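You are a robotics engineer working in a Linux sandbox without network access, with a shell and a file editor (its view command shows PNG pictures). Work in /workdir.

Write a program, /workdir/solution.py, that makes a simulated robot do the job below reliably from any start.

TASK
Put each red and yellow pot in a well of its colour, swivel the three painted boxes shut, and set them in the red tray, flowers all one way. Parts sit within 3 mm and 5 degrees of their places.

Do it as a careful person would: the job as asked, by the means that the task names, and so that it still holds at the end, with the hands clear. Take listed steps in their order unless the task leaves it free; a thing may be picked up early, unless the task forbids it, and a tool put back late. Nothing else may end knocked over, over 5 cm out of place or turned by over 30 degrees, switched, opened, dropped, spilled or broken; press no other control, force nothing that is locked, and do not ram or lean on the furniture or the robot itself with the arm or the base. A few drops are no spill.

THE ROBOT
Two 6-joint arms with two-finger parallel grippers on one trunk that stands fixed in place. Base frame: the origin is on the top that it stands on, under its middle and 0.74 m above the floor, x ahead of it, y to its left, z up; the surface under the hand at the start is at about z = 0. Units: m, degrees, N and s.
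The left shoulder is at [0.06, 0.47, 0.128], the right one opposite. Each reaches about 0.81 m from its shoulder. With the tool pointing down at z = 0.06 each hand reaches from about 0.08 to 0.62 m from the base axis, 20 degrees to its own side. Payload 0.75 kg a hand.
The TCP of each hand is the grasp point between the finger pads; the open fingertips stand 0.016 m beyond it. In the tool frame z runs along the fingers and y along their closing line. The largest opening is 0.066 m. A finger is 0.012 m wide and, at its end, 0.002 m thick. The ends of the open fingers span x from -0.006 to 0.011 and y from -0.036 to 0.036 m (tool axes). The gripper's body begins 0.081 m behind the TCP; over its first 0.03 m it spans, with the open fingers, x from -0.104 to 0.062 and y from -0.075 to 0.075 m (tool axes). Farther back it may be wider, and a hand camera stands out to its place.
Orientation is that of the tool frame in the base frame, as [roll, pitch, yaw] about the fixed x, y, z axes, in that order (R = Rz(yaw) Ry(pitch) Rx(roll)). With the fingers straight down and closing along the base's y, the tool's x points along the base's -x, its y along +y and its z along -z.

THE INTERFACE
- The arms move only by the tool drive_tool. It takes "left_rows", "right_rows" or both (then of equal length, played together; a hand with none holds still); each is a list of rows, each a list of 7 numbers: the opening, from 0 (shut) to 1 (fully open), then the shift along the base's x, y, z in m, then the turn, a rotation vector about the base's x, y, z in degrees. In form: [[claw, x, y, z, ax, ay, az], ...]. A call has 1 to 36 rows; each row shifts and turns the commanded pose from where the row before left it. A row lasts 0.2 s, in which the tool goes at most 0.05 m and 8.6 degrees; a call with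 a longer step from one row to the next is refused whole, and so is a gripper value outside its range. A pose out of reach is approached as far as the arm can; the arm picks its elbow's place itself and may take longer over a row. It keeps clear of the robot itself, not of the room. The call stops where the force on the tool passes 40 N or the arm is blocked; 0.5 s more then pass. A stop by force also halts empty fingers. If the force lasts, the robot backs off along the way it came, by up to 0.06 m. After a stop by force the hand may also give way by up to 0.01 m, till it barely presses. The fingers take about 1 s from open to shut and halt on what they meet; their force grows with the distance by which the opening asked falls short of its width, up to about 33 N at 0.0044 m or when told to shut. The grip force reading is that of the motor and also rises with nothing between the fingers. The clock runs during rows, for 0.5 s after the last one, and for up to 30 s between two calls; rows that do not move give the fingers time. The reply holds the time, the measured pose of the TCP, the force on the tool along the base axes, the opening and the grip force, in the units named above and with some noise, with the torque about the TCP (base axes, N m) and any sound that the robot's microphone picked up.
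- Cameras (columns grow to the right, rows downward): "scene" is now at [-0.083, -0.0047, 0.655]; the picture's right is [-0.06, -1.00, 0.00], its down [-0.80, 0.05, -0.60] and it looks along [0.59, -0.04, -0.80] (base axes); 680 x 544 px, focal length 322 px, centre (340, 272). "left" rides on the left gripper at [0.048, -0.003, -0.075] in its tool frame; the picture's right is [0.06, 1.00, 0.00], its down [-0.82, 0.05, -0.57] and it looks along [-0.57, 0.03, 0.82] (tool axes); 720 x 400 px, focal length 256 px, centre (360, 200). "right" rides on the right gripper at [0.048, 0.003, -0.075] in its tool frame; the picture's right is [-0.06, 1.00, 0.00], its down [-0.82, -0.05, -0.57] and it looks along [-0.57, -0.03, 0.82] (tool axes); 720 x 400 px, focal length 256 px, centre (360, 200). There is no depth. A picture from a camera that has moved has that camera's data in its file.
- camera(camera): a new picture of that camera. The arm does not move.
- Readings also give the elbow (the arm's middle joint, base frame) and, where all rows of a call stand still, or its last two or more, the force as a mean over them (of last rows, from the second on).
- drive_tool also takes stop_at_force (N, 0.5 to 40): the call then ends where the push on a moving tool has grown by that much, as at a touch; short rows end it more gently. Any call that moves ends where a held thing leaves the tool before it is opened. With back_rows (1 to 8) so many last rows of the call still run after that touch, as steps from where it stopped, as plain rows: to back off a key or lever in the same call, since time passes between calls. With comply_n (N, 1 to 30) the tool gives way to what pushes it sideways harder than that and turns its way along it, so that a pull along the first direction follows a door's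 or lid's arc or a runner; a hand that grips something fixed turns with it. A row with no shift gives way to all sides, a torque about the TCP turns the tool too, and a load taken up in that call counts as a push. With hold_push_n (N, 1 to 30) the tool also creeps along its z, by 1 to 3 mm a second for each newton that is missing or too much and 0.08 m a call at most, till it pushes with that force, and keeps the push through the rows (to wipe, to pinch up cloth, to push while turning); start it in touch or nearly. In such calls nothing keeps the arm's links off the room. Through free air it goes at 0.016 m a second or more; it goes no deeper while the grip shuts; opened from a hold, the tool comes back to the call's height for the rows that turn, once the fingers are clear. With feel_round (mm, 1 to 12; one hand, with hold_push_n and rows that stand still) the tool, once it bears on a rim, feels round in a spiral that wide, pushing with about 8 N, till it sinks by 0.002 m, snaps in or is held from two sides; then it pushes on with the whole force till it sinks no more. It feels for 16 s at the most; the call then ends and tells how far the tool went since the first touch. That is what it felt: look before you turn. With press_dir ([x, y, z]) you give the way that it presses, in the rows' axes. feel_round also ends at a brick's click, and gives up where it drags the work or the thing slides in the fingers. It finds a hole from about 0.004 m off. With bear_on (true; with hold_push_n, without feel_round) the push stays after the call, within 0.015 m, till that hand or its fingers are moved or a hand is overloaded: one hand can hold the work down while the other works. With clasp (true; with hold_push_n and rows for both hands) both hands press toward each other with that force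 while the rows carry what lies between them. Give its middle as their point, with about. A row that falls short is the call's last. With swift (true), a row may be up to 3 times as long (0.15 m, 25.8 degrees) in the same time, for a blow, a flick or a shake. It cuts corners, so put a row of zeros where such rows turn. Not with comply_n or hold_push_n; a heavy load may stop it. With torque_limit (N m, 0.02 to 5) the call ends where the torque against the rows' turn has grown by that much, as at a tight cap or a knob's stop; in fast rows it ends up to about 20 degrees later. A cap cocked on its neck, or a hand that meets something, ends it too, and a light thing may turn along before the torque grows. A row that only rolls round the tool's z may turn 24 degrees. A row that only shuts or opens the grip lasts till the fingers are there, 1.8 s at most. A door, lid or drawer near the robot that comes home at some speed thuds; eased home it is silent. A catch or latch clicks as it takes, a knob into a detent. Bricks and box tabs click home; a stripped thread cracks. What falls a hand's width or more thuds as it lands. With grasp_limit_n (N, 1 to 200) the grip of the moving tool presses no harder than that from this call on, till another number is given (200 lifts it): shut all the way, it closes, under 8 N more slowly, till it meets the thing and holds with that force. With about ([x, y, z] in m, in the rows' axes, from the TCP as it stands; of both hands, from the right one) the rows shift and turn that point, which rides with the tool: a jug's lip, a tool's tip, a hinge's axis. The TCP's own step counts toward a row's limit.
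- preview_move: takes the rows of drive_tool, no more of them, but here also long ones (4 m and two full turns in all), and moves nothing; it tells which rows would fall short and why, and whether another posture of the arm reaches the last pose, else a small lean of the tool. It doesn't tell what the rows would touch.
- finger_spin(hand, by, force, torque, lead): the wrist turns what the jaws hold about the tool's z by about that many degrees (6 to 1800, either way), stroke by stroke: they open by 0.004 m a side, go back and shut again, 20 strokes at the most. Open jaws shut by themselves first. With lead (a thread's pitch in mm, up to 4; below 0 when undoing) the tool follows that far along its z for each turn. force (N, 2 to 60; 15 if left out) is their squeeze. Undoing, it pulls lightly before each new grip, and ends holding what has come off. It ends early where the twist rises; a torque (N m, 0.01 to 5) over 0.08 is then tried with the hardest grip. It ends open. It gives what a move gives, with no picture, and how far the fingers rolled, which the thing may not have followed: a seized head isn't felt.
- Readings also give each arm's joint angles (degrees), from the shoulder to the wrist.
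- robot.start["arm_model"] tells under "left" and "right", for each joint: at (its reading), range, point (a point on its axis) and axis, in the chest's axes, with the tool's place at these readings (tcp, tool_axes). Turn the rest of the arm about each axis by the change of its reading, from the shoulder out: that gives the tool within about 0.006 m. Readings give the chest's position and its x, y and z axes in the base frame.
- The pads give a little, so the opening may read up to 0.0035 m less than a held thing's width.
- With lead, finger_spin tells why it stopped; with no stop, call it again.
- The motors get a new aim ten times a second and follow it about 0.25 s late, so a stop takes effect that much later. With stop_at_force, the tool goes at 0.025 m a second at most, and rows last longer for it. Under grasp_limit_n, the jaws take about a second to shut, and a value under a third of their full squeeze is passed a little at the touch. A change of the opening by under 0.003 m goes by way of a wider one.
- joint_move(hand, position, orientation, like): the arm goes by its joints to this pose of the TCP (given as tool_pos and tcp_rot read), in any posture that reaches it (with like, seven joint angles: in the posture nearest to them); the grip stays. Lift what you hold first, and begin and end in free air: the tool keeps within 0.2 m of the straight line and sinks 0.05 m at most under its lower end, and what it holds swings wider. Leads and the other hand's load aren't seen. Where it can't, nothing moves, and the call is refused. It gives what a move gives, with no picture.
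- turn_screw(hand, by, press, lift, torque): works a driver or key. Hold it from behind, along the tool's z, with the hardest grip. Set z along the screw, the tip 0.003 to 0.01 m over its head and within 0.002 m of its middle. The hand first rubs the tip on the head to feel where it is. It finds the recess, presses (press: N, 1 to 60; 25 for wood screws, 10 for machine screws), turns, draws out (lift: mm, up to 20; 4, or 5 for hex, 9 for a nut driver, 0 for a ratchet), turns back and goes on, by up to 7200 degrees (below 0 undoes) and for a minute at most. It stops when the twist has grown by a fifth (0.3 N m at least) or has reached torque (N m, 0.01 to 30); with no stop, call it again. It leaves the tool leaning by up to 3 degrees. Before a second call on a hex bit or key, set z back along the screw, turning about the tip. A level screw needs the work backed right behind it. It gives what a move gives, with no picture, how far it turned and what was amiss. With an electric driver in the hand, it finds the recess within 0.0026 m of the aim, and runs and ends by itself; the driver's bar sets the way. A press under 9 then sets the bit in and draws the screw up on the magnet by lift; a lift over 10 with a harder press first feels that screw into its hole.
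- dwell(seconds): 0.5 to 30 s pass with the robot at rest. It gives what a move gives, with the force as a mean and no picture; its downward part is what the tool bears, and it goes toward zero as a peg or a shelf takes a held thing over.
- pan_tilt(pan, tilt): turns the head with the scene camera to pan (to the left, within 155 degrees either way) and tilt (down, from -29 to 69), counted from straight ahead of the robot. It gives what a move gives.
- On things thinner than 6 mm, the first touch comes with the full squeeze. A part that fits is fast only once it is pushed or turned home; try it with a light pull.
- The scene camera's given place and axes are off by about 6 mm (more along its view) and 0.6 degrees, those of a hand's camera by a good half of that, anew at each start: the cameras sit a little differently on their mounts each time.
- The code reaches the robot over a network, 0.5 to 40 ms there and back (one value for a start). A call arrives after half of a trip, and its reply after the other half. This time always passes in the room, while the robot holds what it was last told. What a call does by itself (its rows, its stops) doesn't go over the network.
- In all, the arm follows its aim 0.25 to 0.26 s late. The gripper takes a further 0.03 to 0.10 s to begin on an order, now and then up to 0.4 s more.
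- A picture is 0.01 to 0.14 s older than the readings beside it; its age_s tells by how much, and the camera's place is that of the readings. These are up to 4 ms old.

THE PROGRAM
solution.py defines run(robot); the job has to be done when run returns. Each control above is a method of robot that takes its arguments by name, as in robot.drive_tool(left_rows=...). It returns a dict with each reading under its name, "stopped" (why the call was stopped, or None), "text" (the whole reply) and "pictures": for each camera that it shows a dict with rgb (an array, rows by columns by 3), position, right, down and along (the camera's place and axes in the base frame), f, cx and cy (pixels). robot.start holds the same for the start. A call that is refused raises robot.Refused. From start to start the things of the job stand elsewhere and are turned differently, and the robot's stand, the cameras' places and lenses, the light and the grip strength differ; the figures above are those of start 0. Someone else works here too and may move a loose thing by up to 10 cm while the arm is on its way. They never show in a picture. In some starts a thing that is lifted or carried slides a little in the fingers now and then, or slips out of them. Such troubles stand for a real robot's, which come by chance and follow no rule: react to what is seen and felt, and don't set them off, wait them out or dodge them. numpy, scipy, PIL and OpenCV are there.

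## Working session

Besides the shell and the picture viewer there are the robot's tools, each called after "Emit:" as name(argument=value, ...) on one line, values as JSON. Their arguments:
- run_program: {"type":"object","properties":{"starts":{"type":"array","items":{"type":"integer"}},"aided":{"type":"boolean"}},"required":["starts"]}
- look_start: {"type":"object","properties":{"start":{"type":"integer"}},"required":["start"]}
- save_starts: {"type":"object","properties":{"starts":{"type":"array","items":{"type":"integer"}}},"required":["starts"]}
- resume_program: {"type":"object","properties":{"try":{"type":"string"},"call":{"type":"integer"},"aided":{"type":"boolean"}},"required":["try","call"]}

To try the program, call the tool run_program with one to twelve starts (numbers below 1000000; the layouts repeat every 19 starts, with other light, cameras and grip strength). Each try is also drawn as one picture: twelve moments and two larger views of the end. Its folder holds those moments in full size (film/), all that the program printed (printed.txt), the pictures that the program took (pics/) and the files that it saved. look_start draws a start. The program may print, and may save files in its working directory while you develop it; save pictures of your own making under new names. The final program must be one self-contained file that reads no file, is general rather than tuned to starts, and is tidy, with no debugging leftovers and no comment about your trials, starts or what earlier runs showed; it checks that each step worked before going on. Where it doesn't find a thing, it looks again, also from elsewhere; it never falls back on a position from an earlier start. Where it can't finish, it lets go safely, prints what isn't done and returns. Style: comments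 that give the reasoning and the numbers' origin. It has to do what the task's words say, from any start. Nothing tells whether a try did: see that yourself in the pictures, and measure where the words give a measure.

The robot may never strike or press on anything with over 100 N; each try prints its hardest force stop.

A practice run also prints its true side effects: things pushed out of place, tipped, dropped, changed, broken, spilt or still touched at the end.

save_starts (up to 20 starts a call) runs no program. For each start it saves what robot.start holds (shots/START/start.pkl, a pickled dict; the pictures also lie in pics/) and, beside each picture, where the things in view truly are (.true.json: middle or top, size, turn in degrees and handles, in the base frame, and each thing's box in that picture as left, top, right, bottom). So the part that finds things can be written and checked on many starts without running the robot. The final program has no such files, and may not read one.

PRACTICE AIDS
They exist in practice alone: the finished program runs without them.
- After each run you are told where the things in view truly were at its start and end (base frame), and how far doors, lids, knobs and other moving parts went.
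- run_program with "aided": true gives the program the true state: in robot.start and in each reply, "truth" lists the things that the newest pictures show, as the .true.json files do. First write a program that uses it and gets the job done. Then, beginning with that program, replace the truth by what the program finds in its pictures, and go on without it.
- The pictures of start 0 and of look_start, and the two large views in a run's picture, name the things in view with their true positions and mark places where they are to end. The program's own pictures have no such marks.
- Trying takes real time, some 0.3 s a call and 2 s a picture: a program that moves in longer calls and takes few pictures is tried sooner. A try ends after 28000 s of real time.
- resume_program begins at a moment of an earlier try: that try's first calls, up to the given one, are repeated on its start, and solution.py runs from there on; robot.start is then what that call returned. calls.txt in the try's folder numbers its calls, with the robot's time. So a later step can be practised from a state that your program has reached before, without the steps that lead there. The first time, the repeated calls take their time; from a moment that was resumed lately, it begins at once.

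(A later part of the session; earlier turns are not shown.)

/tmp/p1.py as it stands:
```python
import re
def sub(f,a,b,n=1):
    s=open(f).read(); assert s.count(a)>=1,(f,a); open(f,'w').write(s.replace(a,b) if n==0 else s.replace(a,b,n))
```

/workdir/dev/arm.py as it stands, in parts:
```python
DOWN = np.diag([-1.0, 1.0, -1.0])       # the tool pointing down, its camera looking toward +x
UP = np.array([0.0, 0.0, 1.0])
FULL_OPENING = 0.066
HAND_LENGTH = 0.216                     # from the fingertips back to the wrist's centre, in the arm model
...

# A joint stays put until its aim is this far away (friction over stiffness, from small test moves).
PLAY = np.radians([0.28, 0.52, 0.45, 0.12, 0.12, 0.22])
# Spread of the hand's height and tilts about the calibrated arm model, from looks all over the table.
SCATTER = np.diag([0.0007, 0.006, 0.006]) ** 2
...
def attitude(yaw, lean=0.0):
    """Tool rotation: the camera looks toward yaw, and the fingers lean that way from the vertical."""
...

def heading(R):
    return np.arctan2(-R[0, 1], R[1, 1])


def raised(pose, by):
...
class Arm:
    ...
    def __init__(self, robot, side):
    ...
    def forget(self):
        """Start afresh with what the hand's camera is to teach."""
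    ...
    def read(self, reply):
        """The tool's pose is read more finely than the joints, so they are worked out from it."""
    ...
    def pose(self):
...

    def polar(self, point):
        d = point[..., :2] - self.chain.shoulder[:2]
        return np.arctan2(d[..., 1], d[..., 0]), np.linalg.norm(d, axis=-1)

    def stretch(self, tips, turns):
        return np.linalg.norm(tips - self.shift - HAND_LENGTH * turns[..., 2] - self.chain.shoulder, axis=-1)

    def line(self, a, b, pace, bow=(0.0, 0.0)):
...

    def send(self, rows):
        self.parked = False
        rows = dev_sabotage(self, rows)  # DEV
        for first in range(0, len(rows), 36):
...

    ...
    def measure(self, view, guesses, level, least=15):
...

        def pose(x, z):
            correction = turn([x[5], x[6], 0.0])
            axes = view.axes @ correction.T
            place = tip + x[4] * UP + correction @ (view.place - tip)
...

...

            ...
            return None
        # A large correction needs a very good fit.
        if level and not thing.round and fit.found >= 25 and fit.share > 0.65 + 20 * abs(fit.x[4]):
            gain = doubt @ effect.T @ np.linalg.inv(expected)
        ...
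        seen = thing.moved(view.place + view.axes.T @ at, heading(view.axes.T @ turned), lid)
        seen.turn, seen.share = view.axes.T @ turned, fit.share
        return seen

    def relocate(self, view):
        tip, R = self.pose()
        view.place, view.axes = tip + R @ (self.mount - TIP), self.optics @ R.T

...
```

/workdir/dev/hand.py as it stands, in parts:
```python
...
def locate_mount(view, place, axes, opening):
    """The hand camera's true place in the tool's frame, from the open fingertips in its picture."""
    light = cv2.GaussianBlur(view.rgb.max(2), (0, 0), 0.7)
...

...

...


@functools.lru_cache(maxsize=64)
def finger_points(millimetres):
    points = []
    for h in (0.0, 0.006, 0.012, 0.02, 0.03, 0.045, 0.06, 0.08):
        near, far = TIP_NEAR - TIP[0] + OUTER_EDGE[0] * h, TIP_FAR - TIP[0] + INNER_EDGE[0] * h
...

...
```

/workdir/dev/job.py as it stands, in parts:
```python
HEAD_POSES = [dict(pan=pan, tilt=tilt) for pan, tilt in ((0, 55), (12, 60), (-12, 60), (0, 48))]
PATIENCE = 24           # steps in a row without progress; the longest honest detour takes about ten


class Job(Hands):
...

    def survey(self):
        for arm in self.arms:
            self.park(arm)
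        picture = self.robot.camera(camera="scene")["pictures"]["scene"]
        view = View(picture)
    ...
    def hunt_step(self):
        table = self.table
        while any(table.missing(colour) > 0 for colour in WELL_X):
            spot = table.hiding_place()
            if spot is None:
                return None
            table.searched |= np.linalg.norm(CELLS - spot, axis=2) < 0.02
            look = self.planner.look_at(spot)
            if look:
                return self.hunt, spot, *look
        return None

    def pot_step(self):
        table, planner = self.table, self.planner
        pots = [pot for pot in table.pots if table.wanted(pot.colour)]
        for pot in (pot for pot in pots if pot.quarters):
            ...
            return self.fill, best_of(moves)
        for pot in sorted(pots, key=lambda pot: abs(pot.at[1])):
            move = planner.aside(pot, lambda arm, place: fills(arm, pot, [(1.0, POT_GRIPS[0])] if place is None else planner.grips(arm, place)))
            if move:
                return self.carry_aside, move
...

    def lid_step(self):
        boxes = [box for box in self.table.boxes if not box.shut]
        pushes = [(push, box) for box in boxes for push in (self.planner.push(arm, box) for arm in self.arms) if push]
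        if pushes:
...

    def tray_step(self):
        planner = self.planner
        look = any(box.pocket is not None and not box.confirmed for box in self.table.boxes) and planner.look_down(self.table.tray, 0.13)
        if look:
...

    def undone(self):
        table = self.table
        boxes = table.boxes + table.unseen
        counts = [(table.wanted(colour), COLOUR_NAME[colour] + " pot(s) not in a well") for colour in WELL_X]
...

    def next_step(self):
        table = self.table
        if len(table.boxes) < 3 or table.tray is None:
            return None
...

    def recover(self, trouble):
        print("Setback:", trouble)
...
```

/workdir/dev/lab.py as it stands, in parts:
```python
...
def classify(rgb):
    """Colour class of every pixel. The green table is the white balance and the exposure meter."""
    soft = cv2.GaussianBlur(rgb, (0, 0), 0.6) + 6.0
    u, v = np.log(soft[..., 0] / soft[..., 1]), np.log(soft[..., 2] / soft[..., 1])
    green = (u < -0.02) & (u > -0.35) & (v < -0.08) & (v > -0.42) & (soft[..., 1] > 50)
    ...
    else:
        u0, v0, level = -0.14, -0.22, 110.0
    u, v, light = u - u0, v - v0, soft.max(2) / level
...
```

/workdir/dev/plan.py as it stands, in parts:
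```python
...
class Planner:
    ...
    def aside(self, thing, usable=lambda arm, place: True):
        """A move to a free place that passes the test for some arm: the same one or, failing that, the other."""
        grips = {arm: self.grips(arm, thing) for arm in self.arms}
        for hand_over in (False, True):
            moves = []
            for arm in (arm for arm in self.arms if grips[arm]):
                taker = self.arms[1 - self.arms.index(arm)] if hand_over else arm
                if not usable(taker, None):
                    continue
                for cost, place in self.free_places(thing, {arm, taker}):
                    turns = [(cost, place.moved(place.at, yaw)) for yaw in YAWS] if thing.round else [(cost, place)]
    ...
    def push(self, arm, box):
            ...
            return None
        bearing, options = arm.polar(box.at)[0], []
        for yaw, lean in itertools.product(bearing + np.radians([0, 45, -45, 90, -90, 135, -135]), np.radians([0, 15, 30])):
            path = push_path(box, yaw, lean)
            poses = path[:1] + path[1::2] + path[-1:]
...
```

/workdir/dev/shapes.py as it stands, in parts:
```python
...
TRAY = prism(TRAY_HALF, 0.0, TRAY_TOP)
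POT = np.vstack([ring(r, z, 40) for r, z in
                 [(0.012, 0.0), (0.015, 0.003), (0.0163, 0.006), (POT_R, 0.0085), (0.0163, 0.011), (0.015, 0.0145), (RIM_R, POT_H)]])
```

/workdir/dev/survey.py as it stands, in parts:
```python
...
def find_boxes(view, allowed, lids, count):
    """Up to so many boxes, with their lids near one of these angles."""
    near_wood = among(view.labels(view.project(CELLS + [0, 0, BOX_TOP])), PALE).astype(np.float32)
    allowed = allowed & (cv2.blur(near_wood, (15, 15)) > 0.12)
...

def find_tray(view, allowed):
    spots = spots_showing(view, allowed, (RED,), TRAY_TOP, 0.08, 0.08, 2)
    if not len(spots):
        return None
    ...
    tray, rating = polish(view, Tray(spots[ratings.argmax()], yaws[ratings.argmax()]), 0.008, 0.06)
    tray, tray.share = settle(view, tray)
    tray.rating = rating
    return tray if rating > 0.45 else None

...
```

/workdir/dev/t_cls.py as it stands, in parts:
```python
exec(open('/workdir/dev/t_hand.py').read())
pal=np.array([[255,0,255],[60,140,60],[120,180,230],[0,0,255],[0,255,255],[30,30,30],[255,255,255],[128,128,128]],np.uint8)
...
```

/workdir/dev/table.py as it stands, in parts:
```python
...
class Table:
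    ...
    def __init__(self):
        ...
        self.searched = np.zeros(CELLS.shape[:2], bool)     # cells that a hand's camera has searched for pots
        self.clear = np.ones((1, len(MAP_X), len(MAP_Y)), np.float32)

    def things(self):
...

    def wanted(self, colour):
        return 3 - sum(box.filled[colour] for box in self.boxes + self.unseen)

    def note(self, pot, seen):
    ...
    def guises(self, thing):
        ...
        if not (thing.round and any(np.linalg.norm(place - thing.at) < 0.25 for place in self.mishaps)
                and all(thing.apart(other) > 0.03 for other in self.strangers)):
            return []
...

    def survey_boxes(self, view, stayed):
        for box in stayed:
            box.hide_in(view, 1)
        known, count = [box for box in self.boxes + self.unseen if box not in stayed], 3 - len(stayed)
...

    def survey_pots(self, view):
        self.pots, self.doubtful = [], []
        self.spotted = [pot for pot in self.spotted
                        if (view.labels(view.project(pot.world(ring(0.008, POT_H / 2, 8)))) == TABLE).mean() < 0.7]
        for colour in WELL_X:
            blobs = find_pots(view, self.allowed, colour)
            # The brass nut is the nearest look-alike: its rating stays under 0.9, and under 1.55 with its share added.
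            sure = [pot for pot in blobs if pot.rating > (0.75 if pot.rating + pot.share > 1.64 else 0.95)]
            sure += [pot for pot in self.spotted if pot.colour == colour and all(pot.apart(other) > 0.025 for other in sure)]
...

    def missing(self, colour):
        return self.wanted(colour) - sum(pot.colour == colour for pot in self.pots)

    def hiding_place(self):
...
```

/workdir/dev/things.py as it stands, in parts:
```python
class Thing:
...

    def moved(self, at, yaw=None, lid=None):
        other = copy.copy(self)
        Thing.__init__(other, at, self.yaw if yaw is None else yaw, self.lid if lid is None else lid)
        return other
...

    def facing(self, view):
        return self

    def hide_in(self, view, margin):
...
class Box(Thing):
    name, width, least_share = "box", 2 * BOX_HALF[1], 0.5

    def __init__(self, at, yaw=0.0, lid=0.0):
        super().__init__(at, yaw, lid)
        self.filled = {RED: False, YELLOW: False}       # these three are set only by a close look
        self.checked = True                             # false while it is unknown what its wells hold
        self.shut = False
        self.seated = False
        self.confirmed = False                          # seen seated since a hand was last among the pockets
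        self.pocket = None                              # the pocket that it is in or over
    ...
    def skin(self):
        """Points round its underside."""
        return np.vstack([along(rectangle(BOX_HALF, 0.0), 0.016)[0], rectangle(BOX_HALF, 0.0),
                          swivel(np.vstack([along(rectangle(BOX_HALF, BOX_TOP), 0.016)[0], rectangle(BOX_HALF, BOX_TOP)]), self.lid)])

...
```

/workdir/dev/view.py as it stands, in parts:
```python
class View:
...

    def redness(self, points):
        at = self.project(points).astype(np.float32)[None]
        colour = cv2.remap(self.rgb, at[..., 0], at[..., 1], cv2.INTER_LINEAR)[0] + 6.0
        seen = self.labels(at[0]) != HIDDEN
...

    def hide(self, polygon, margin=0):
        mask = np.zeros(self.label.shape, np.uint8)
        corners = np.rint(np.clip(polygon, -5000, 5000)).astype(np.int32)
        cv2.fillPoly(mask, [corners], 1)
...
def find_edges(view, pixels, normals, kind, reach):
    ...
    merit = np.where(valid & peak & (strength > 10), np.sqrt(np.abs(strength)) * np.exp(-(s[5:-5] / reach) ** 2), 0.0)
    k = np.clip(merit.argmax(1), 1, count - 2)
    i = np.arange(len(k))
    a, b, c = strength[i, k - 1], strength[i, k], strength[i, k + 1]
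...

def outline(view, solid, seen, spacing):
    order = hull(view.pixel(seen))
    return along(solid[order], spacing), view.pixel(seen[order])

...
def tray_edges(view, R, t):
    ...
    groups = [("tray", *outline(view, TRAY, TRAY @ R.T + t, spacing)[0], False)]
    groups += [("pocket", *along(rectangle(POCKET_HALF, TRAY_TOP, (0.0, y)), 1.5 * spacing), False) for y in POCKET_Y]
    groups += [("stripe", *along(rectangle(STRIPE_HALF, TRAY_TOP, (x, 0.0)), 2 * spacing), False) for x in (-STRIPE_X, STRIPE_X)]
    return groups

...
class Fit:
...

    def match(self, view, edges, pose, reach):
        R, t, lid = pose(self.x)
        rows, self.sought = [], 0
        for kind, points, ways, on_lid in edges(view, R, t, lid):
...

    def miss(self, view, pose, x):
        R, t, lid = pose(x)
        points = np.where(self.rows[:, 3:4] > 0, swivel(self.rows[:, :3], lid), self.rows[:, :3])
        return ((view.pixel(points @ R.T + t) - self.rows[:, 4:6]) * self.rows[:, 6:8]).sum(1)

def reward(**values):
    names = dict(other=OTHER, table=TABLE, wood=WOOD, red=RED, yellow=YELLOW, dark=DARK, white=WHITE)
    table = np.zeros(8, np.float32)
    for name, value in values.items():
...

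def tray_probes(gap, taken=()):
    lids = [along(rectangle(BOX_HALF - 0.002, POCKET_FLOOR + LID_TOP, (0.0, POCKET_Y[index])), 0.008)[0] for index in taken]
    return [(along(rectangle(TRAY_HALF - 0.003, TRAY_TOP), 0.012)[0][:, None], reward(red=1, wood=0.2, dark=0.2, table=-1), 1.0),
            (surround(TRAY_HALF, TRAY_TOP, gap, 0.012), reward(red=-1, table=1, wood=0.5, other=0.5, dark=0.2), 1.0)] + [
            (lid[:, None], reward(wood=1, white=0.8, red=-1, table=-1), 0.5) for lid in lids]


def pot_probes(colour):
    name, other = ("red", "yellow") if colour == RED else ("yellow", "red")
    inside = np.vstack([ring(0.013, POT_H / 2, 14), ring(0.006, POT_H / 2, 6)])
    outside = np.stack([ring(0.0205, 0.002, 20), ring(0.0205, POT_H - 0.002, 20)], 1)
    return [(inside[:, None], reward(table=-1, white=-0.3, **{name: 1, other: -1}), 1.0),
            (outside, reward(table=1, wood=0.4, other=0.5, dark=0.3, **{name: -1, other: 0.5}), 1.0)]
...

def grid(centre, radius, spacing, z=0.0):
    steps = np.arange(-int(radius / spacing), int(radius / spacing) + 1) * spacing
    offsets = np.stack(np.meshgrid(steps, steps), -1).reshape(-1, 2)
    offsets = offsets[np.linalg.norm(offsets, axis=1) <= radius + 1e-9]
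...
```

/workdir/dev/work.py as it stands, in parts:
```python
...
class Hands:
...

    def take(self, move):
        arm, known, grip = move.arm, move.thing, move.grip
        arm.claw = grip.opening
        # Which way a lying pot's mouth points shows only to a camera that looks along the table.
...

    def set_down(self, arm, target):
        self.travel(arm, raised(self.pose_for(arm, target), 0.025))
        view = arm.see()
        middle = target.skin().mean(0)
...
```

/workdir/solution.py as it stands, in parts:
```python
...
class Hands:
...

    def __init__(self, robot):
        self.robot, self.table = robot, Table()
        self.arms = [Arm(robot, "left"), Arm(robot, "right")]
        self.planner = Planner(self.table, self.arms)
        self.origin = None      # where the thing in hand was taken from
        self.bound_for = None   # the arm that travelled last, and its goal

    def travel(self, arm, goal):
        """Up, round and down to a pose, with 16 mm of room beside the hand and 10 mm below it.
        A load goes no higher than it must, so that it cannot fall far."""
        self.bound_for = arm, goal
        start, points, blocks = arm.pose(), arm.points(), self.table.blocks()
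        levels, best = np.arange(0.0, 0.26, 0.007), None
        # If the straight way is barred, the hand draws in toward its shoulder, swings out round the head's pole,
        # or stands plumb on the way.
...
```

```bash
cd /workdir/dev; cat > top.py <<'EOF'
"""Fills three swivel-lid boxes with red and yellow pots, shuts them, and sets them in the tray, flowers one way.

The job runs in rounds. Both arms draw back, the scene camera surveys the table, and the planner picks one step:
a pot into a well, a lid shut, a box into a pocket, or something carried aside to make room or to hand it over.
Since every round starts from a new picture, a thing that was moved or dropped is simply found again.

The scene camera is good to a centimetre or two and the joint readings to a few millimetres, while a pocket leaves
1.3 mm. So each step is guided and checked by the hand's own camera: the parts' edges are fitted to its picture,
and the same fits teach the errors of the arm's readings. Units are metres and radians unless a name says otherwise.
"""
import copy
import functools
import itertools

import cv2
import numpy as np
from scipy.linalg import block_diag
from scipy.ndimage import map_coordinates
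from scipy.spatial.transform import Rotation
EOF
cat > geo.py <<'EOF'
# ---- Rotations and kinematics ----

UP = np.array([0.0, 0.0, 1.0])


def unit(v):
    return np.asarray(v, float) / np.linalg.norm(v)


def rotvec(R):
    return Rotation.from_matrix(R).as_rotvec()


def turn(vector):
    return Rotation.from_rotvec(vector).as_matrix()


def rz(angle):
    c, s = np.cos(angle), np.sin(angle)
    return np.array([[c, -s, 0.0], [s, c, 0.0], [0.0, 0.0, 1.0]])


def wrap(angle):
    return (angle + np.pi) % (2 * np.pi) - np.pi
EOF
cat > head.py <<'EOF'
import pickle, time
EOF
cat > build.sh <<'EOF'
#!/bin/bash
cd /workdir/dev
P="geo kin lab shapes view hand things survey arm table plan work job"
if [ "$1" = final ]; then ( cat top.py; for p in $P; do echo; echo; cat $p.py; done ) | grep -v '# DEV$' > ../solution.py
else ( cat top.py head.py debug.py; for p in $P; do echo; echo; cat $p.py; done ) > ../solution.py; fi
python3 -m py_compile ../solution.py; wc -l ../solution.py
EOF
cat > /tmp/e2.py <<'EOF'
exec(open('/tmp/p1.py').read())
import os; os.chdir('/workdir/dev')
sub('arm.py','UP = np.array([0.0, 0.0, 1.0])\n','')
s=open('job.py').read()
a=s.index('    def recover(self, trouble):')
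s=s[:a]+'''    def search_anew(self):
        self.hunts = 0
        self.table.searched[:] = False

    def look_elsewhere(self):
        """Something is not found, or no way to it: turn the head, and look into the wells and corners again."""
        self.looks += 1
        self.robot.pan_tilt(**HEAD_POSES[self.looks % len(HEAD_POSES)])
        self.search_anew()
        if any(self.table.wanted(colour) for colour in WELL_X):
            for box in self.table.boxes:
                box.checked = False
        log("LOOK ELSEWHERE", self.undone())  # DEV

    def note_setback(self, trouble):
        print("Setback:", trouble)
        log("TROUBLE", trouble, "" if isinstance(trouble, Trouble) else __import__("traceback").format_exc())  # DEV
        if self.bound_for:
            arm = self.bound_for[0]
            arm.setbacks += 1
            self.planner.snags.append(self.bound_for)
            if self.origin and not arm.load:        # what it had taken may now lie anywhere near
                self.table.mishaps.append(arm.pose()[0] * [1, 1, 0])
                self.search_anew()

    def work(self):
        """Round after round, until nothing is left to do or nothing helps."""
        least, idle = np.inf, 0
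        self.robot.pan_tilt(**HEAD_POSES[0])
        while idle < PATIENCE + 3:      # the last rounds serve only to let go and draw back
            idle += 1
            try:
                self.draw_back()
                self.survey()
                left = sum(count for count, _ in self.undone())
                if left < least:
                    least, idle, self.looks = left, 0, 0
                    for arm in self.arms:
                        arm.setbacks = 0
                if idle >= PATIENCE or self.looks >= 2 * len(HEAD_POSES):
                    return
                step = self.next_step()
                if step:
                    dev_step(step)  # DEV
                    step[0](*step[1:])
                elif left:
                    self.look_elsewhere()
                else:
                    return
            except Exception as trouble:    # whatever it was, the next round sets the load down and looks afresh
                self.note_setback(trouble)


def run(robot):
    dev_start(robot)  # DEV
    job = Job(robot)
    job.work()
    undone = ["%d %s" % item for item in job.undone()]
    print("Not done: " + "; ".join(undone) if undone else "Done.")
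'''
open('job.py','w').write(s)
sub('job.py','''PATIENCE = 24           # steps in a row without progress; the longest honest detour takes about ten
''','''PATIENCE = 30           # rounds in a row without progress; a search, a hand-over and a retry take half as many
HUNTS = 8               # close looks for a missing pot, before the pots in sight get their turn
''')
sub('job.py','''    def survey(self):
        for arm in self.arms:
            self.park(arm)
''','''    def __init__(self, robot):
        super().__init__(robot)
        self.hunts, self.looks = 0, 0       # close looks and turns of the head that were in vain

    def draw_back(self):
        for arm in self.arms:
            self.put_back(arm)
            if arm.setbacks >= 4:       # with no progress between them, a wrong fit may have spoilt its calibration
                arm.forget()
            self.park(arm)
        self.origin = None

    def survey(self):
''')
sub('job.py','''        table = self.table
        while any(table.missing(colour) > 0 for colour in WELL_X):
            spot = table.hiding_place()
            if spot is None:
                return None
            table.searched |= np.linalg.norm(CELLS - spot, axis=2) < 0.02
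            look = self.planner.look_at(spot)
            if look:
                return self.hunt, spot, *look
        return None
''','''        """A hidden pot could be knocked over, so it is sought before anything is moved."""
        table = self.table
        if all(table.missing(colour) <= 0 for colour in WELL_X):
            self.hunts = 0
            return None
        while self.hunts < HUNTS:
            spot = table.hiding_place()
            if spot is None:
                break
            table.searched |= np.linalg.norm(CELLS - spot, axis=2) < 0.02
            look = self.planner.look_at(spot)
            if look:
                self.hunts += 1
                return self.hunt, spot, *look
        return None
''')
EOF
python3 /tmp/e2.py; ./build.sh; for f in geo kin lab shapes view hand things survey arm table plan work job; do awk -v f=$f 'length>120 && !/# DEV$/ {print f":"FNR": "$0}' $f.py; done
```

```text
2197 ../solution.py
shapes:58:                  [(0.012, 0.0), (0.015, 0.003), (0.0163, 0.006), (POT_R, 0.0085), (0.0163, 0.011), (0.015, 0.0145), (RIM_R, POT_H)]])
view:99:     gap = 5 if weights is None else 2                   # mixed colours reach 2.5 px; painted lines are thinner than that
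view:145:     groups += [("stripe", *along(rectangle(STRIPE_HALF, TRAY_TOP, (x, 0.0)), 2 * spacing), False) for x in (-STRIPE_X, STRIPE_X)]
view:248:     lids = [along(rectangle(BOX_HALF - 0.002, POCKET_FLOOR + LID_TOP, (0.0, POCKET_Y[index])), 0.008)[0] for index in taken]
view:249:     return [(along(rectangle(TRAY_HALF - 0.003, TRAY_TOP), 0.012)[0][:, None], reward(red=1, wood=0.2, dark=0.2, table=-1), 1.0),
view:250:             (surround(TRAY_HALF, TRAY_TOP, gap, 0.012), reward(red=-1, table=1, wood=0.5, other=0.5, dark=0.2), 1.0)] + [
hand:60:     ((0.04, 0.04), 0.097, -0.068), ((0.05, 0.045), 0.135, -0.09), ((0.045, 0.045), 0.19, 0.0), ((0.045, 0.045), 0.25, 0.0)]])
things:4:     yaw_spread, handicap = 0.1, 0       # for edge fits: how well its yaw is guessed, and how many edge points it must be ahead
things:63:                           swivel(np.vstack([along(rectangle(BOX_HALF, BOX_TOP), 0.016)[0], rectangle(BOX_HALF, BOX_TOP)]), self.lid)])
survey:51:     ratings, yaws = search(view, thing.probes(view.fringe()), spots, thing.yaw + np.linspace(-1, 1, 7 if turn_range else 1) * turn_range)
arm:270:             fit = Fit(view, thing.edges, functools.partial(pose, z=thing.at[2]), np.r_[thing.at[:2], thing.yaw, thing.lid, 0, 0, 0],
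arm:273:             return fit.merit - thing.handicap - 0.12 * fit.sought * (doubt is not self.doubt), fit, thing, doubt, expected
table:73:             if box.pocket is not None and box.shut and among(view.labels(view.project(there.world(lid))), PALE).mean() > 0.7:
table:82:         found = find_boxes(view, self.allowed, {round(max(box.lid, 0.0) * 5) / 5 for box in known} or {LID_OPEN}, count) if count else []
table:99:         """Whether a box is in a pocket, which then places it better than the picture does, or lies on the tray otherwise."""
table:103:                 if np.linalg.norm((self.tray.pocket(index) - box.at)[:2]) < 0.012 and abs(np.sin(box.yaw - self.tray.yaw)) < 0.15:
table:117:             sure += [pot for pot in self.spotted if pot.colour == colour and all(pot.apart(other) > 0.025 for other in sure)]
table:118:             self.pots += [next((other.moved(pot.at) for other in self.toppled if pot.apart(other) < 0.02), pot) for pot in sure]
table:134:         away = gap_to([block for box in self.boxes for block in box.blocks()] + [Pot(place, RED).blocks()[0] for place in self.mishaps], CELLS)
plan:31:                for yaw, lean, release, cost in ((0.0, -38, 46, 0.0), (0.0, -15, 46, 0.5), (np.pi, 50, -35, 0.0), (np.pi, 25, -35, 0.5))]
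plan:56:     rim = np.array([[0.052, y, BOX_TOP + 0.003] for y in (-0.025, 0.0, 0.025)] + [[0.0, 0.025, BOX_TOP + 0.003], [0.03, 0.05, BOX_TOP + 0.003]])
plan:78:             room[possible] = self.table.room(tips[possible, None] + hands @ turns[possible].transpose(0, 2, 1), blocks).min(1)
plan:82:                 merit -= 0.4 * ((np.linalg.norm((tips - tip)[:, :2], axis=1) < 0.04) & (np.abs(wrap(yaws - heading(R))) < 0.4))
plan:100:         merits = self.merits(arm, poses, [grip.opening for grip in grips], self.table.blocks([thing, self.table.tray] if thing.on_tray else [thing]))
plan:127:         moves = [self.move(arm, pot, [(merit, grip)], [(0.15 * abs(np.sin(yaw - box.yaw)), pot.moved(mouth, yaw - grip.yaw))
plan:133:         tray, placed = self.table.tray, [other for other in self.table.boxes if other is not box and other.pocket is not None]
plan:134:         yaws = [yaw for yaw in (tray.yaw, tray.yaw + np.pi) if all(np.cos(yaw - other.yaw) > 0 for other in placed if other.seated)]
plan:189:         grips = sorted(self.grips(arm, pot, LYING_GRIPS if pot.quarters == 1 else INVERTED_GRIPS), key=lambda pair: -pair[0])[:4]
plan:202:             poses = [(tip - (0.4 * (height - 0.085) + 0.06 * lean) * rz(yaw)[:, 0], attitude(yaw, lean)) for yaw, lean in turns]
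plan:203:             merits = self.merits(arm, poses, FULL_OPENING, self.table.blocks()) - [0.2 * abs(across(yaw - thing.yaw)) + lean for yaw, lean in turns]
plan:221:             merits = self.merits(arm, poses, FULL_OPENING, self.table.blocks()) - 2 * blocked.mean(1) - [back for _, back, _ in views]
plan:243:         for yaw, lean in itertools.product(bearing + np.radians([0, 45, -45, 90, -90, 135, -135]), np.radians([0, 15, 30])):
work:86:         return self.choose(arm, view, known, [thing] + [guess for _, guess in likely(view, thing, 0.008, 0.06, 1)], least=8)
work:220:         """Give a pot a quarter turn toward upright: take it with the hand leaning one way, set it down leaning the other."""
work:239:         box, target = self.line_up(move, self.approach(move, 0.035), lambda place: raised(self.pose_for(arm, place), 0.01), 0.001)
work:263:         return pot is not None and pot.turn[2, 2] > 0.97 and np.abs(pot.at + (pot.turn[:, 2] - UP) * POT_H - place).max() < 0.006
work:325:             arm.drive(path[1:] + [path[-1]] * 2 + arm.line(path[-1], back, 0.008) + arm.line(back, raised(back, 0.03), 0.015), free=False)
job:92:             move = planner.aside(pot, lambda arm, place: fills(arm, pot, [(1.0, POT_GRIPS[0])] if place is None else planner.grips(arm, place)))
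job:115:         look = any(box.pocket is not None and not box.confirmed for box in self.table.boxes) and planner.look_down(self.table.tray, 0.13)
job:119:         boxes = [box for box in boxes if box.on_tray] or boxes          # one that lies on the tray is in the others' way
job:124:             move = planner.aside(box, lambda arm, place: place is None or planner.into_pocket(arm, place, planner.grips(arm, place)))
job:133:         counts += [(3 - sum(box.shut for box in boxes), "lid(s) not shut"), (3 - sum(box.seated for box in table.boxes), "box(es) not in the tray")]
```

```bash
cd /workdir/dev; cat > /tmp/e3.py <<'EOF'
exec(open('/tmp/p1.py').read())
import os; os.chdir('/workdir/dev')
def top(f,t):
    s=open(f).read(); open(f,'w').write('# ---- %s ----\n\n'%t+s)
top('lab.py','Colours'); top('shapes.py','The parts'); top('view.py','Pictures: fitting edges and rating colours')
top('hand.py','The hand'); top('things.py','The things of the job'); top('survey.py','Finding things on the table')
top('arm.py','The arms'); top('table.py','What is known of the table'); top('plan.py','Planning')
top('work.py','The steps'); top('job.py','The job')

# lab
sub('lab.py','''    soft = cv2.GaussianBlur(rgb, (0, 0), 0.6) + 6.0
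    u, v =''','''    # Log ratios of red and of blue to green do not change in a shadow. The offset keeps dark grain out of them.
    # The limits lie midway between the colours of cloth, pine, paint and paper in the cameras' pictures.
    soft = cv2.GaussianBlur(rgb, (0, 0), 0.6) + 6.0
    u, v =''')
sub('lab.py','u0, v0, level = -0.14, -0.22, 110.0','u0, v0, level = -0.14, -0.22, 110.0     # the cloth in neutral light')

# shapes
sub('shapes.py','''POT = np.vstack([ring(r, z, 40) for r, z in
                 [(0.012, 0.0), (0.015, 0.003), (0.0163, 0.006), (POT_R, 0.0085), (0.0163, 0.011), (0.015, 0.0145), (RIM_R, POT_H)]])''',
'''POT = np.vstack([ring(r, z, 40) for r, z in [(0.012, 0.0), (0.015, 0.003), (0.0163, 0.006), (POT_R, 0.0085),
                                             (0.0163, 0.011), (0.015, 0.0145), (RIM_R, POT_H)]])''')

# view
sub('view.py','''    gap = 5 if weights is None else 2                   # mixed colours reach 2.5 px; painted lines are thinner than that
''','''    gap = 5 if weights is None else 2                   # mixed colours reach 2.5 px, but painted lines are thinner
''')
sub('view.py','''    k = np.clip(merit.argmax(1), 1, count - 2)
''','''    # A parabola through the best step and its neighbours places the edge between the samples.
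    k = np.clip(merit.argmax(1), 1, count - 2)
''')
sub('view.py','''    groups += [("pocket", *along(rectangle(POCKET_HALF, TRAY_TOP, (0.0, y)), 1.5 * spacing), False) for y in POCKET_Y]
    groups += [("stripe", *along(rectangle(STRIPE_HALF, TRAY_TOP, (x, 0.0)), 2 * spacing), False) for x in (-STRIPE_X, STRIPE_X)]
''','''    for y in POCKET_Y:
        groups.append(("pocket", *along(rectangle(POCKET_HALF, TRAY_TOP, (0.0, y)), 1.5 * spacing), False))
    for x in (-STRIPE_X, STRIPE_X):
        groups.append(("stripe", *along(rectangle(STRIPE_HALF, TRAY_TOP, (x, 0.0)), 2 * spacing), False))
''')
s=open('view.py').read(); a=s.index('def tray_probes'); b=s.index('def pot_probes')
open('view.py','w').write(s[:a]+'''def tray_probes(gap, taken=()):
    """Its red rim, something else round it, and a pale lid over each pocket that is taken."""
    rim = along(rectangle(TRAY_HALF - 0.003, TRAY_TOP), 0.012)[0]
    groups = [(rim[:, None], reward(red=1, wood=0.2, dark=0.2, table=-1), 1.0),
              (surround(TRAY_HALF, TRAY_TOP, gap, 0.012), reward(red=-1, table=1, wood=0.5, other=0.5, dark=0.2), 1.0)]
    for index in taken:
        lid = along(rectangle(BOX_HALF - 0.002, POCKET_FLOOR + LID_TOP, (0.0, POCKET_Y[index])), 0.008)[0]
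        groups.append((lid[:, None], reward(wood=1, white=0.8, red=-1, table=-1), 0.5))
    return groups


'''+s[b:])
sub('view.py','''def pot_probes(colour):
''','''def pot_probes(colour):
    """A disc of its colour, which ends 4 mm beyond the pot's belly."""
''')
sub('view.py','''def outline(view, solid, seen, spacing):
''','''def outline(view, solid, seen, spacing):
    """Points and directions along a solid's silhouette, and the silhouette's corners in the picture."""
''')
sub('view.py','''def reward(**values):
''','''def reward(**values):
    """A table of what each colour class counts for at a probe."""
''')
sub('view.py','''def grid(centre, radius, spacing, z=0.0):
''','''def grid(centre, radius, spacing, z=0.0):
    """Evenly spaced spots within a circle."""
''')
sub('view.py','''    def redness(self, points):
''','''    def redness(self, points):
        """Mean log ratio of red to green at these points; NaN if most of them are hidden."""
''')
sub('view.py','''    def hide(self, polygon, margin=0):
''','''    def hide(self, polygon, margin=0):
        """Leave this part of the picture out of all further fits and ratings."""
''')
sub('view.py','''    def match(self, view, edges, pose, reach):
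''','''    def match(self, view, edges, pose, reach):
        """Pair the shape's visible edge points with edges in the picture; false if too few pair up."""
''')
sub('view.py','''    def miss(self, view, pose, x):
''','''    def miss(self, view, pose, x):
        """How far (px) each paired point lies from its edge."""
''')

# hand
sub('hand.py','''    ((0.04, 0.04), 0.097, -0.068), ((0.05, 0.045), 0.135, -0.09), ((0.045, 0.045), 0.19, 0.0), ((0.045, 0.045), 0.25, 0.0)]])''',
'''    ((0.04, 0.04), 0.097, -0.068), ((0.05, 0.045), 0.135, -0.09),
    ((0.045, 0.045), 0.19, 0.0), ((0.045, 0.045), 0.25, 0.0)]])''')
sub('hand.py','''def finger_points(millimetres):
''','''def finger_points(millimetres):
    """Points on the outside of both fingers at this opening."""
''')

# things
sub('things.py','''    yaw_spread, handicap = 0.1, 0       # for edge fits: how well its yaw is guessed, and how many edge points it must be ahead
''','''    yaw_spread = 0.1        # how well its yaw is guessed before an edge fit
    handicap = 0            # by how many edge points its fit must beat a likelier guess
''')
sub('things.py','''        return np.vstack([along(rectangle(BOX_HALF, 0.0), 0.016)[0], rectangle(BOX_HALF, 0.0),
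                          swivel(np.vstack([along(rectangle(BOX_HALF, BOX_TOP), 0.016)[0], rectangle(BOX_HALF, BOX_TOP)]), self.lid)])''',
'''        foot = np.vstack([along(rectangle(BOX_HALF, 0.0), 0.016)[0], rectangle(BOX_HALF, 0.0)])
        return np.vstack([foot, swivel(foot + BOX_TOP * UP, self.lid)])''')
sub('things.py','''    name, width, least_share = "box", 2 * BOX_HALF[1], 0.5
''','''    name, width = "box", 2 * BOX_HALF[1]
    least_share = 0.5       # of its edges must fit; shadows and neighbours may spoil the rest
''')
sub('things.py','''    def moved(self, at, yaw=None, lid=None):
''','''    def moved(self, at, yaw=None, lid=None):
        """A copy that stands elsewhere."""
''')
sub('things.py','''        self.filled = {RED: False, YELLOW: False}       # these three are set only by a close look
        self.checked = True                             # false while it is unknown what its wells hold
        self.shut = False
        self.seated = False
''','''        # Only a close look with a hand's camera makes a box count as filled, shut or seated.
        self.filled, self.shut, self.seated = {RED: False, YELLOW: False}, False, False
        self.checked = True                             # false while it is unknown what its wells hold
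''')

# survey
sub('survey.py','''    ratings, yaws = search(view, thing.probes(view.fringe()), spots, thing.yaw + np.linspace(-1, 1, 7 if turn_range else 1) * turn_range)
''','''    turns = np.linspace(-turn_range, turn_range, 7 if turn_range else 1)
    ratings, yaws = search(view, thing.probes(view.fringe()), spots, thing.yaw + turns)
''')
sub('survey.py','''    """Up to so many boxes, with their lids near one of these angles."""
''','''    """Up to so many boxes, with their lids near one of these angles. Colours propose them and edges confirm them;
    the limits allow for a box that is a third hidden."""
''')
sub('survey.py','''def find_tray(view, allowed):
''','''def find_tray(view, allowed):
    """The tray, or None. It is the only large red thing, so a weak rating will do."""
''')
sub('survey.py','''    tray, tray.share = settle(view, tray)
    tray.rating = rating
    return tray if rating > 0.45 else None''','''    return settle(view, tray)[0] if rating > 0.45 else None''')

# arm
sub('arm.py','# A joint stays put until its aim is this far away (friction over stiffness, from small test moves).','# A joint stays put until its aim is this far away: its friction over its stiffness, as the readings show it.')
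sub('arm.py',"# Spread of the hand's height and tilts about the calibrated arm model, from looks all over the table.","# What the calibrated arm model leaves open of the hand's height and tilts: 0.7 mm and a third of a degree.")
sub('arm.py','''            fit = Fit(view, thing.edges, functools.partial(pose, z=thing.at[2]), np.r_[thing.at[:2], thing.yaw, thing.lid, 0, 0, 0],
                      spread, (12, 8, 5, 3, 2))
            # What is less likely has to fit clearly better.
            return fit.merit - thing.handicap - 0.12 * fit.sought * (doubt is not self.doubt), fit, thing, doubt, expected
''','''            guess = np.r_[thing.at[:2], thing.yaw, thing.lid, 0.0, 0.0, 0.0]
            fit = Fit(view, thing.edges, functools.partial(pose, z=thing.at[2]), guess, spread, (12, 8, 5, 3, 2))
            # What is less likely has to fit clearly better.
            handicap = thing.handicap + 0.12 * fit.sought * (doubt is not self.doubt)
            return fit.merit - handicap, fit, thing, doubt, expected
''')
sub('arm.py','''        def pose(x, z):
''','''        def pose(x, z):
            """x holds the thing's x, y, yaw and lid, then the errors of the hand's height and tilts."""
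''')
sub('arm.py','''        # A large correction needs a very good fit.
''','''        # A Kalman step on the arm's errors. The larger the correction, the better the fit has to be.
''')
sub('arm.py','''        seen.turn, seen.share = view.axes.T @ turned, fit.share
''','''        seen.turn = view.axes.T @ turned
        seen.share = fit.share  # DEV
''')
sub('arm.py','''    def polar(self, point):
''','''    def polar(self, point):
        """Bearing and distance from the shoulder, seen from above."""
''')
sub('arm.py','''    def stretch(self, tips, turns):
''','''    def stretch(self, tips, turns):
        """Distance from the shoulder to the wrist for these poses."""
''')
sub('arm.py','''    def send(self, rows):
''','''    def send(self, rows):
        """Play the rows; raises Trouble if the arm is stopped or loses its load."""
''')
sub('arm.py','''    def relocate(self, view):
''','''    def relocate(self, view):
        """Give the view the camera's place according to what is now known of the arm."""
''')
sub('arm.py','''def heading(R):
''','''def heading(R):
    """The yaw of a hand or a thing, read from its y axis, which stays level when a hand leans."""
''')

# table
sub('table.py','''            if box.pocket is not None and box.shut and among(view.labels(view.project(there.world(lid))), PALE).mean() > 0.7:
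''','''            shows = among(view.labels(view.project(there.world(lid))), PALE).mean() > 0.7
            if box.pocket is not None and box.shut and shows:
''')
sub('table.py','''    def survey_boxes(self, view, stayed):
''','''    def survey_boxes(self, view, stayed):
        """Finds the other boxes: first with their lids as last seen, and failing that with lids at any angle."""
''')
sub('table.py','''        found = find_boxes(view, self.allowed, {round(max(box.lid, 0.0) * 5) / 5 for box in known} or {LID_OPEN}, count) if count else []
''','''        lids = {round(max(box.lid, 0.0) * 5) / 5 for box in known} or {LID_OPEN}
        found = find_boxes(view, self.allowed, lids, count) if count else []
''')
sub('table.py','''        """Whether a box is in a pocket, which then places it better than the picture does, or lies on the tray otherwise."""''',
'''        """Notes whether a box lies on the tray, or in a pocket, which then places it better than the picture does."""''')
sub('table.py','''                if np.linalg.norm((self.tray.pocket(index) - box.at)[:2]) < 0.012 and abs(np.sin(box.yaw - self.tray.yaw)) < 0.15:
''','''                off = np.linalg.norm((self.tray.pocket(index) - box.at)[:2])
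                if off < 0.012 and abs(np.sin(box.yaw - self.tray.yaw)) < 0.15:
''')
sub('table.py','''            # The brass nut is the nearest look-alike: its rating stays under 0.9, and under 1.55 with its share added.
''','''            # The lamp's brass nut is the nearest look-alike, but it cannot match both a pot's disc and its outline.
''')
sub('table.py','''            sure += [pot for pot in self.spotted if pot.colour == colour and all(pot.apart(other) > 0.025 for other in sure)]
            self.pots += [next((other.moved(pot.at) for other in self.toppled if pot.apart(other) < 0.02), pot) for pot in sure]
            self.doubtful += [pot for pot in blobs if all(pot.apart(other) > 0.025 for other in sure)]
''','''            sure += [pot for pot in self.spotted if pot.colour == colour and pot.clear_of(sure, 0.025)]
            for pot in sure:
                self.pots.append(next((other.moved(pot.at) for other in self.toppled if pot.apart(other) < 0.02), pot))
            self.doubtful += [pot for pot in blobs if pot.clear_of(sure, 0.025)]
''')
sub('table.py','''                and all(thing.apart(other) > 0.03 for other in self.strangers)):''','''                and thing.clear_of(self.strangers, 0.03)):''')
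sub('things.py','''    def facing(self, view):
        return self
''','''    def clear_of(self, others, distance):
        return all(self.apart(other) > distance for other in others)

    def facing(self, view):
        return self
''')
sub('table.py','''    def survey_pots(self, view):
        self.pots, self.doubtful = [], []
''','''    def survey_pots(self, view):
        """Finds the pots. One that only a hand's camera saw is kept until bare cloth shows at its place."""
        self.pots, self.doubtful = [], []
''')
sub('table.py','''        away = gap_to([block for box in self.boxes for block in box.blocks()] + [Pot(place, RED).blocks()[0] for place in self.mishaps], CELLS)
''','''        suspects = self.boxes + [Pot(place, RED) for place in self.mishaps]
        away = gap_to([block for thing in suspects for block in thing.blocks()], CELLS)
''')
sub('table.py','''    def wanted(self, colour):
''','''    def wanted(self, colour):
        """How many wells of this colour are still empty."""
''')
sub('table.py','''    def missing(self, colour):
''','''    def missing(self, colour):
        """How many pots of this colour are still to be found."""
''')
sub('table.py','''        self.clear = np.ones((1, len(MAP_X), len(MAP_Y)), np.float32)
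''','''        self.clear = np.ones((1, len(MAP_X), len(MAP_Y)), np.float32)       # distance from clutter, layer by layer
        self.allowed = None         # cells where a part of the job can stand
        self.unswept = None         # cells where the scene camera cannot rule a pot out
        self.inland = None          # distance of each cell from the table's edge
''')

# plan
sub('plan.py','''               for yaw, lean, release, cost in ((0.0, -38, 46, 0.0), (0.0, -15, 46, 0.5), (np.pi, 50, -35, 0.0), (np.pi, 25, -35, 0.5))]''',
'''               for yaw, lean, release, cost in ((0.0, -38, 46, 0.0), (0.0, -15, 46, 0.5),
                                                (np.pi, 50, -35, 0.0), (np.pi, 25, -35, 0.5))]''')
sub('plan.py','''    rim = np.array([[0.052, y, BOX_TOP + 0.003] for y in (-0.025, 0.0, 0.025)] + [[0.0, 0.025, BOX_TOP + 0.003], [0.03, 0.05, BOX_TOP + 0.003]])
''','''    rim = np.array([(0.052, -0.025), (0.052, 0.0), (0.052, 0.025), (0.0, 0.025), (0.03, 0.05)])
    rim = np.c_[rim, np.full(len(rim), BOX_TOP + 0.003)]
''')
sub('plan.py','''            room[possible] = self.table.room(tips[possible, None] + hands @ turns[possible].transpose(0, 2, 1), blocks).min(1)
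''','''            hands = tips[possible, None] + hands @ turns[possible].transpose(0, 2, 1)
            room[possible] = self.table.room(hands, blocks).min(1)
''')
sub('plan.py','''                merit -= 0.4 * ((np.linalg.norm((tips - tip)[:, :2], axis=1) < 0.04) & (np.abs(wrap(yaws - heading(R))) < 0.4))
''','''                near = np.linalg.norm((tips - tip)[:, :2], axis=1) < 0.04
                merit -= 0.4 * (near & (np.abs(wrap(yaws - heading(R))) < 0.4))
''')
sub('plan.py','''        merits = self.merits(arm, poses, [grip.opening for grip in grips], self.table.blocks([thing, self.table.tray] if thing.on_tray else [thing]))
        merits -= [grip.cost for grip in grips]
''','''        blocks = self.table.blocks([thing, self.table.tray] if thing.on_tray else [thing])
        merits = self.merits(arm, poses, [grip.opening for grip in grips], blocks) - [grip.cost for grip in grips]
''')
sub('plan.py','''        moves = [self.move(arm, pot, [(merit, grip)], [(0.15 * abs(np.sin(yaw - box.yaw)), pot.moved(mouth, yaw - grip.yaw))
                                                       for yaw in box.yaw + YAWS], box) for merit, grip in grips]
        return best_of(moves)
''','''        moves = []
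        for merit, grip in grips:
            targets = [(0.15 * abs(np.sin(yaw)), pot.moved(mouth, box.yaw + yaw - grip.yaw)) for yaw in YAWS]
            moves.append(self.move(arm, pot, [(merit, grip)], targets, box))
        return best_of(moves)
''')
sub('plan.py','''        tray, placed = self.table.tray, [other for other in self.table.boxes if other is not box and other.pocket is not None]
        yaws = [yaw for yaw in (tray.yaw, tray.yaw + np.pi) if all(np.cos(yaw - other.yaw) > 0 for other in placed if other.seated)]
''','''        tray = self.table.tray
        placed = [other for other in self.table.boxes if other is not box and other.pocket is not None]
        yaws = [yaw for yaw in (tray.yaw, tray.yaw + np.pi)
                if all(np.cos(yaw - other.yaw) > 0 for other in placed if other.seated)]
''')
sub('plan.py','''        grips = sorted(self.grips(arm, pot, LYING_GRIPS if pot.quarters == 1 else INVERTED_GRIPS), key=lambda pair: -pair[0])[:4]
''','''        grips = self.grips(arm, pot, LYING_GRIPS if pot.quarters == 1 else INVERTED_GRIPS)
        grips = sorted(grips, key=lambda pair: -pair[0])[:4]
''')
sub('plan.py','''            poses = [(tip - (0.4 * (height - 0.085) + 0.06 * lean) * rz(yaw)[:, 0], attitude(yaw, lean)) for yaw, lean in turns]
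            merits = self.merits(arm, poses, FULL_OPENING, self.table.blocks()) - [0.2 * abs(across(yaw - thing.yaw)) + lean for yaw, lean in turns]
''','''            back = 0.4 * (height - 0.085)       # the camera looks ahead past the fingertips
            poses = [(tip - (back + 0.06 * lean) * rz(yaw)[:, 0], attitude(yaw, lean)) for yaw, lean in turns]
            costs = [0.2 * abs(across(yaw - thing.yaw)) + lean for yaw, lean in turns]
            merits = self.merits(arm, poses, FULL_OPENING, self.table.blocks()) - costs
''')
sub('plan.py','''            merits = self.merits(arm, poses, FULL_OPENING, self.table.blocks()) - 2 * blocked.mean(1) - [back for _, back, _ in views]
''','''            costs = 2 * blocked.mean(1) + [back for _, back, _ in views]
            merits = self.merits(arm, poses, FULL_OPENING, self.table.blocks()) - costs
''')
sub('plan.py','''        bearing, options = arm.polar(box.at)[0], []
        for yaw, lean in itertools.product(bearing + np.radians([0, 45, -45, 90, -90, 135, -135]), np.radians([0, 15, 30])):
''','''        yaws, options = arm.polar(box.at)[0] + np.radians([0, 45, -45, 90, -90, 135, -135]), []
        for yaw, lean in itertools.product(yaws, np.radians([0, 15, 30])):
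''')
sub('plan.py','''        """A move to a free place that passes the test for some arm: the same one or, failing that, the other."""''',
'''        """A move to a free place that passes the test for some arm: the same one or, failing that, the other.
        With None for the place, the test tells whether that arm can use any place at all."""''')

# work
sub('work.py','''        return self.choose(arm, view, known, [thing] + [guess for _, guess in likely(view, thing, 0.008, 0.06, 1)], least=8)
''','''        guesses = [thing] + [guess for _, guess in likely(view, thing, 0.008, 0.06, 1)]
        return self.choose(arm, view, known, guesses, least=8)
''')
sub('work.py','''"""Give a pot a quarter turn toward upright: take it with the hand leaning one way, set it down leaning the other."""''',
'''"""Give a pot a quarter turn toward upright: the hand takes it leaning one way and lets go leaning the other."""''')
sub('work.py','''        box, target = self.line_up(move, self.approach(move, 0.035), lambda place: raised(self.pose_for(arm, place), 0.01), 0.001)
''','''        box = self.approach(move, 0.035)
        box, target = self.line_up(move, box, lambda place: raised(self.pose_for(arm, place), 0.01), 0.001)
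''')
sub('work.py','''        return pot is not None and pot.turn[2, 2] > 0.97 and np.abs(pot.at + (pot.turn[:, 2] - UP) * POT_H - place).max() < 0.006
''','''        if pot is None:
            return False
        # A pot that has caught on the well's edge leans by more than 14 degrees, and its mouth is 6 mm or more too high.
        return pot.turn[2, 2] > 0.97 and np.abs(pot.at + (pot.turn[:, 2] - UP) * POT_H - place).max() < 0.006
''')
sub('work.py','''            arm.drive(path[1:] + [path[-1]] * 2 + arm.line(path[-1], back, 0.008) + arm.line(back, raised(back, 0.03), 0.015), free=False)
''','''            away = arm.line(path[-1], back, 0.008) + arm.line(back, raised(back, 0.03), 0.015)
            arm.drive(path[1:] + [path[-1]] * 2 + away, free=False)
''')
sub('work.py','''    def take(self, move):
''','''    def take(self, move):
        """Look at the thing from above, come down round it with two more looks, grip it and check the grip."""
''')
sub('work.py','''    def set_down(self, arm, target):
''','''    def set_down(self, arm, target):
        """Put the load on the table, if the hand's camera shows the place to be still free."""
''')

# job
sub('job.py','''        for pot in sorted(pots, key=lambda pot: abs(pot.at[1])):
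            move = planner.aside(pot, lambda arm, place: fills(arm, pot, [(1.0, POT_GRIPS[0])] if place is None else planner.grips(arm, place)))
''','''        # No arm can both take a pot and reach an empty well: hand the pot over, or else bring a box nearer.
        for pot in sorted(pots, key=lambda pot: abs(pot.at[1])):
            move = planner.aside(pot, lambda arm, place: fills(
                arm, pot, [(1.0, POT_GRIPS[0])] if place is None else planner.grips(arm, place)))
''')
sub('job.py','''        look = any(box.pocket is not None and not box.confirmed for box in self.table.boxes) and planner.look_down(self.table.tray, 0.13)
''','''        unconfirmed = any(box.pocket is not None and not box.confirmed for box in self.table.boxes)
        look = unconfirmed and planner.look_down(self.table.tray, 0.13)     # from there the whole tray is in view
''')
sub('job.py','''        boxes = [box for box in boxes if box.on_tray] or boxes          # one that lies on the tray is in the others' way
''','''        boxes = [box for box in boxes if box.on_tray] or boxes      # one that lies on the tray is in the others' way
''')
sub('job.py','''            move = planner.aside(box, lambda arm, place: place is None or planner.into_pocket(arm, place, planner.grips(arm, place)))
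''','''            move = planner.aside(box, lambda arm, place: place is None or planner.into_pocket(
                arm, place, planner.grips(arm, place)))
''')
sub('job.py','''        counts += [(3 - sum(box.shut for box in boxes), "lid(s) not shut"), (3 - sum(box.seated for box in table.boxes), "box(es) not in the tray")]
''','''        counts += [(3 - sum(box.shut for box in boxes), "lid(s) not shut"),
                   (3 - sum(box.seated for box in table.boxes), "box(es) not in the tray")]
''')
sub('job.py','''    def undone(self):
''','''    def undone(self):
        """What is left of the job, as (count, words)."""
''')
sub('job.py','''    def next_step(self):
''','''    def next_step(self):
        """The step to take now, as (method, its arguments), or None."""
''')
sub('job.py','''    def pot_step(self):
''','''    def pot_step(self):
        """Right a toppled pot, make room, or fill the well that is easiest to fill."""
''')
sub('job.py','''    def lid_step(self):
''','''    def lid_step(self):
        """Shut the lid with the most room, or carry a box to where its lid has room."""
''')
sub('job.py','''    def tray_step(self):
''','''    def tray_step(self):
        """Check the tray after each box, seat the next one, or hand it over to the arm that can."""
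''')
EOF
python3 /tmp/e3.py; ./build.sh; for f in top geo kin lab shapes view hand things survey arm table plan work job; do awk -v f=$f 'length>120 && !/# DEV$/ {print f":"FNR": "$0}' $f.py; done; (time python3 t_plan.py 0 1 2 3 4 5 6 7 8 9 > /tmp/pa.txt) 2>&1 | grep real & python3 t_plan.py 10 11 12 13 14 15 16 17 18 > /tmp/pb.txt; wait; cat /tmp/pa.txt /tmp/pb.txt
```

```text
2295 ../solution.py
work:271:         # A pot that has caught on the well's edge leans by more than 14 degrees, and its mouth is 6 mm or more too high.
real	0m6.826sTraceback (most recent call last):
  File "/workdir/dev/t_plan.py", line 36, in <module>
    job=setup(s); n=len(job.table.pots); t0=time.time(); print(s,n,*simulate(job,len(sys.argv)<3),'%.0fs'%(time.time()-t0),flush=True)
                                                                    ~~~~~~~~^^^^^^^^^^^^^^^^^^^^^
  File "/workdir/dev/t_plan.py", line 26, in simulate
    worst=min(worst,m.merit)
                    ^^^^^^^
AttributeError: 'Arm' object has no attribute 'merit'
```

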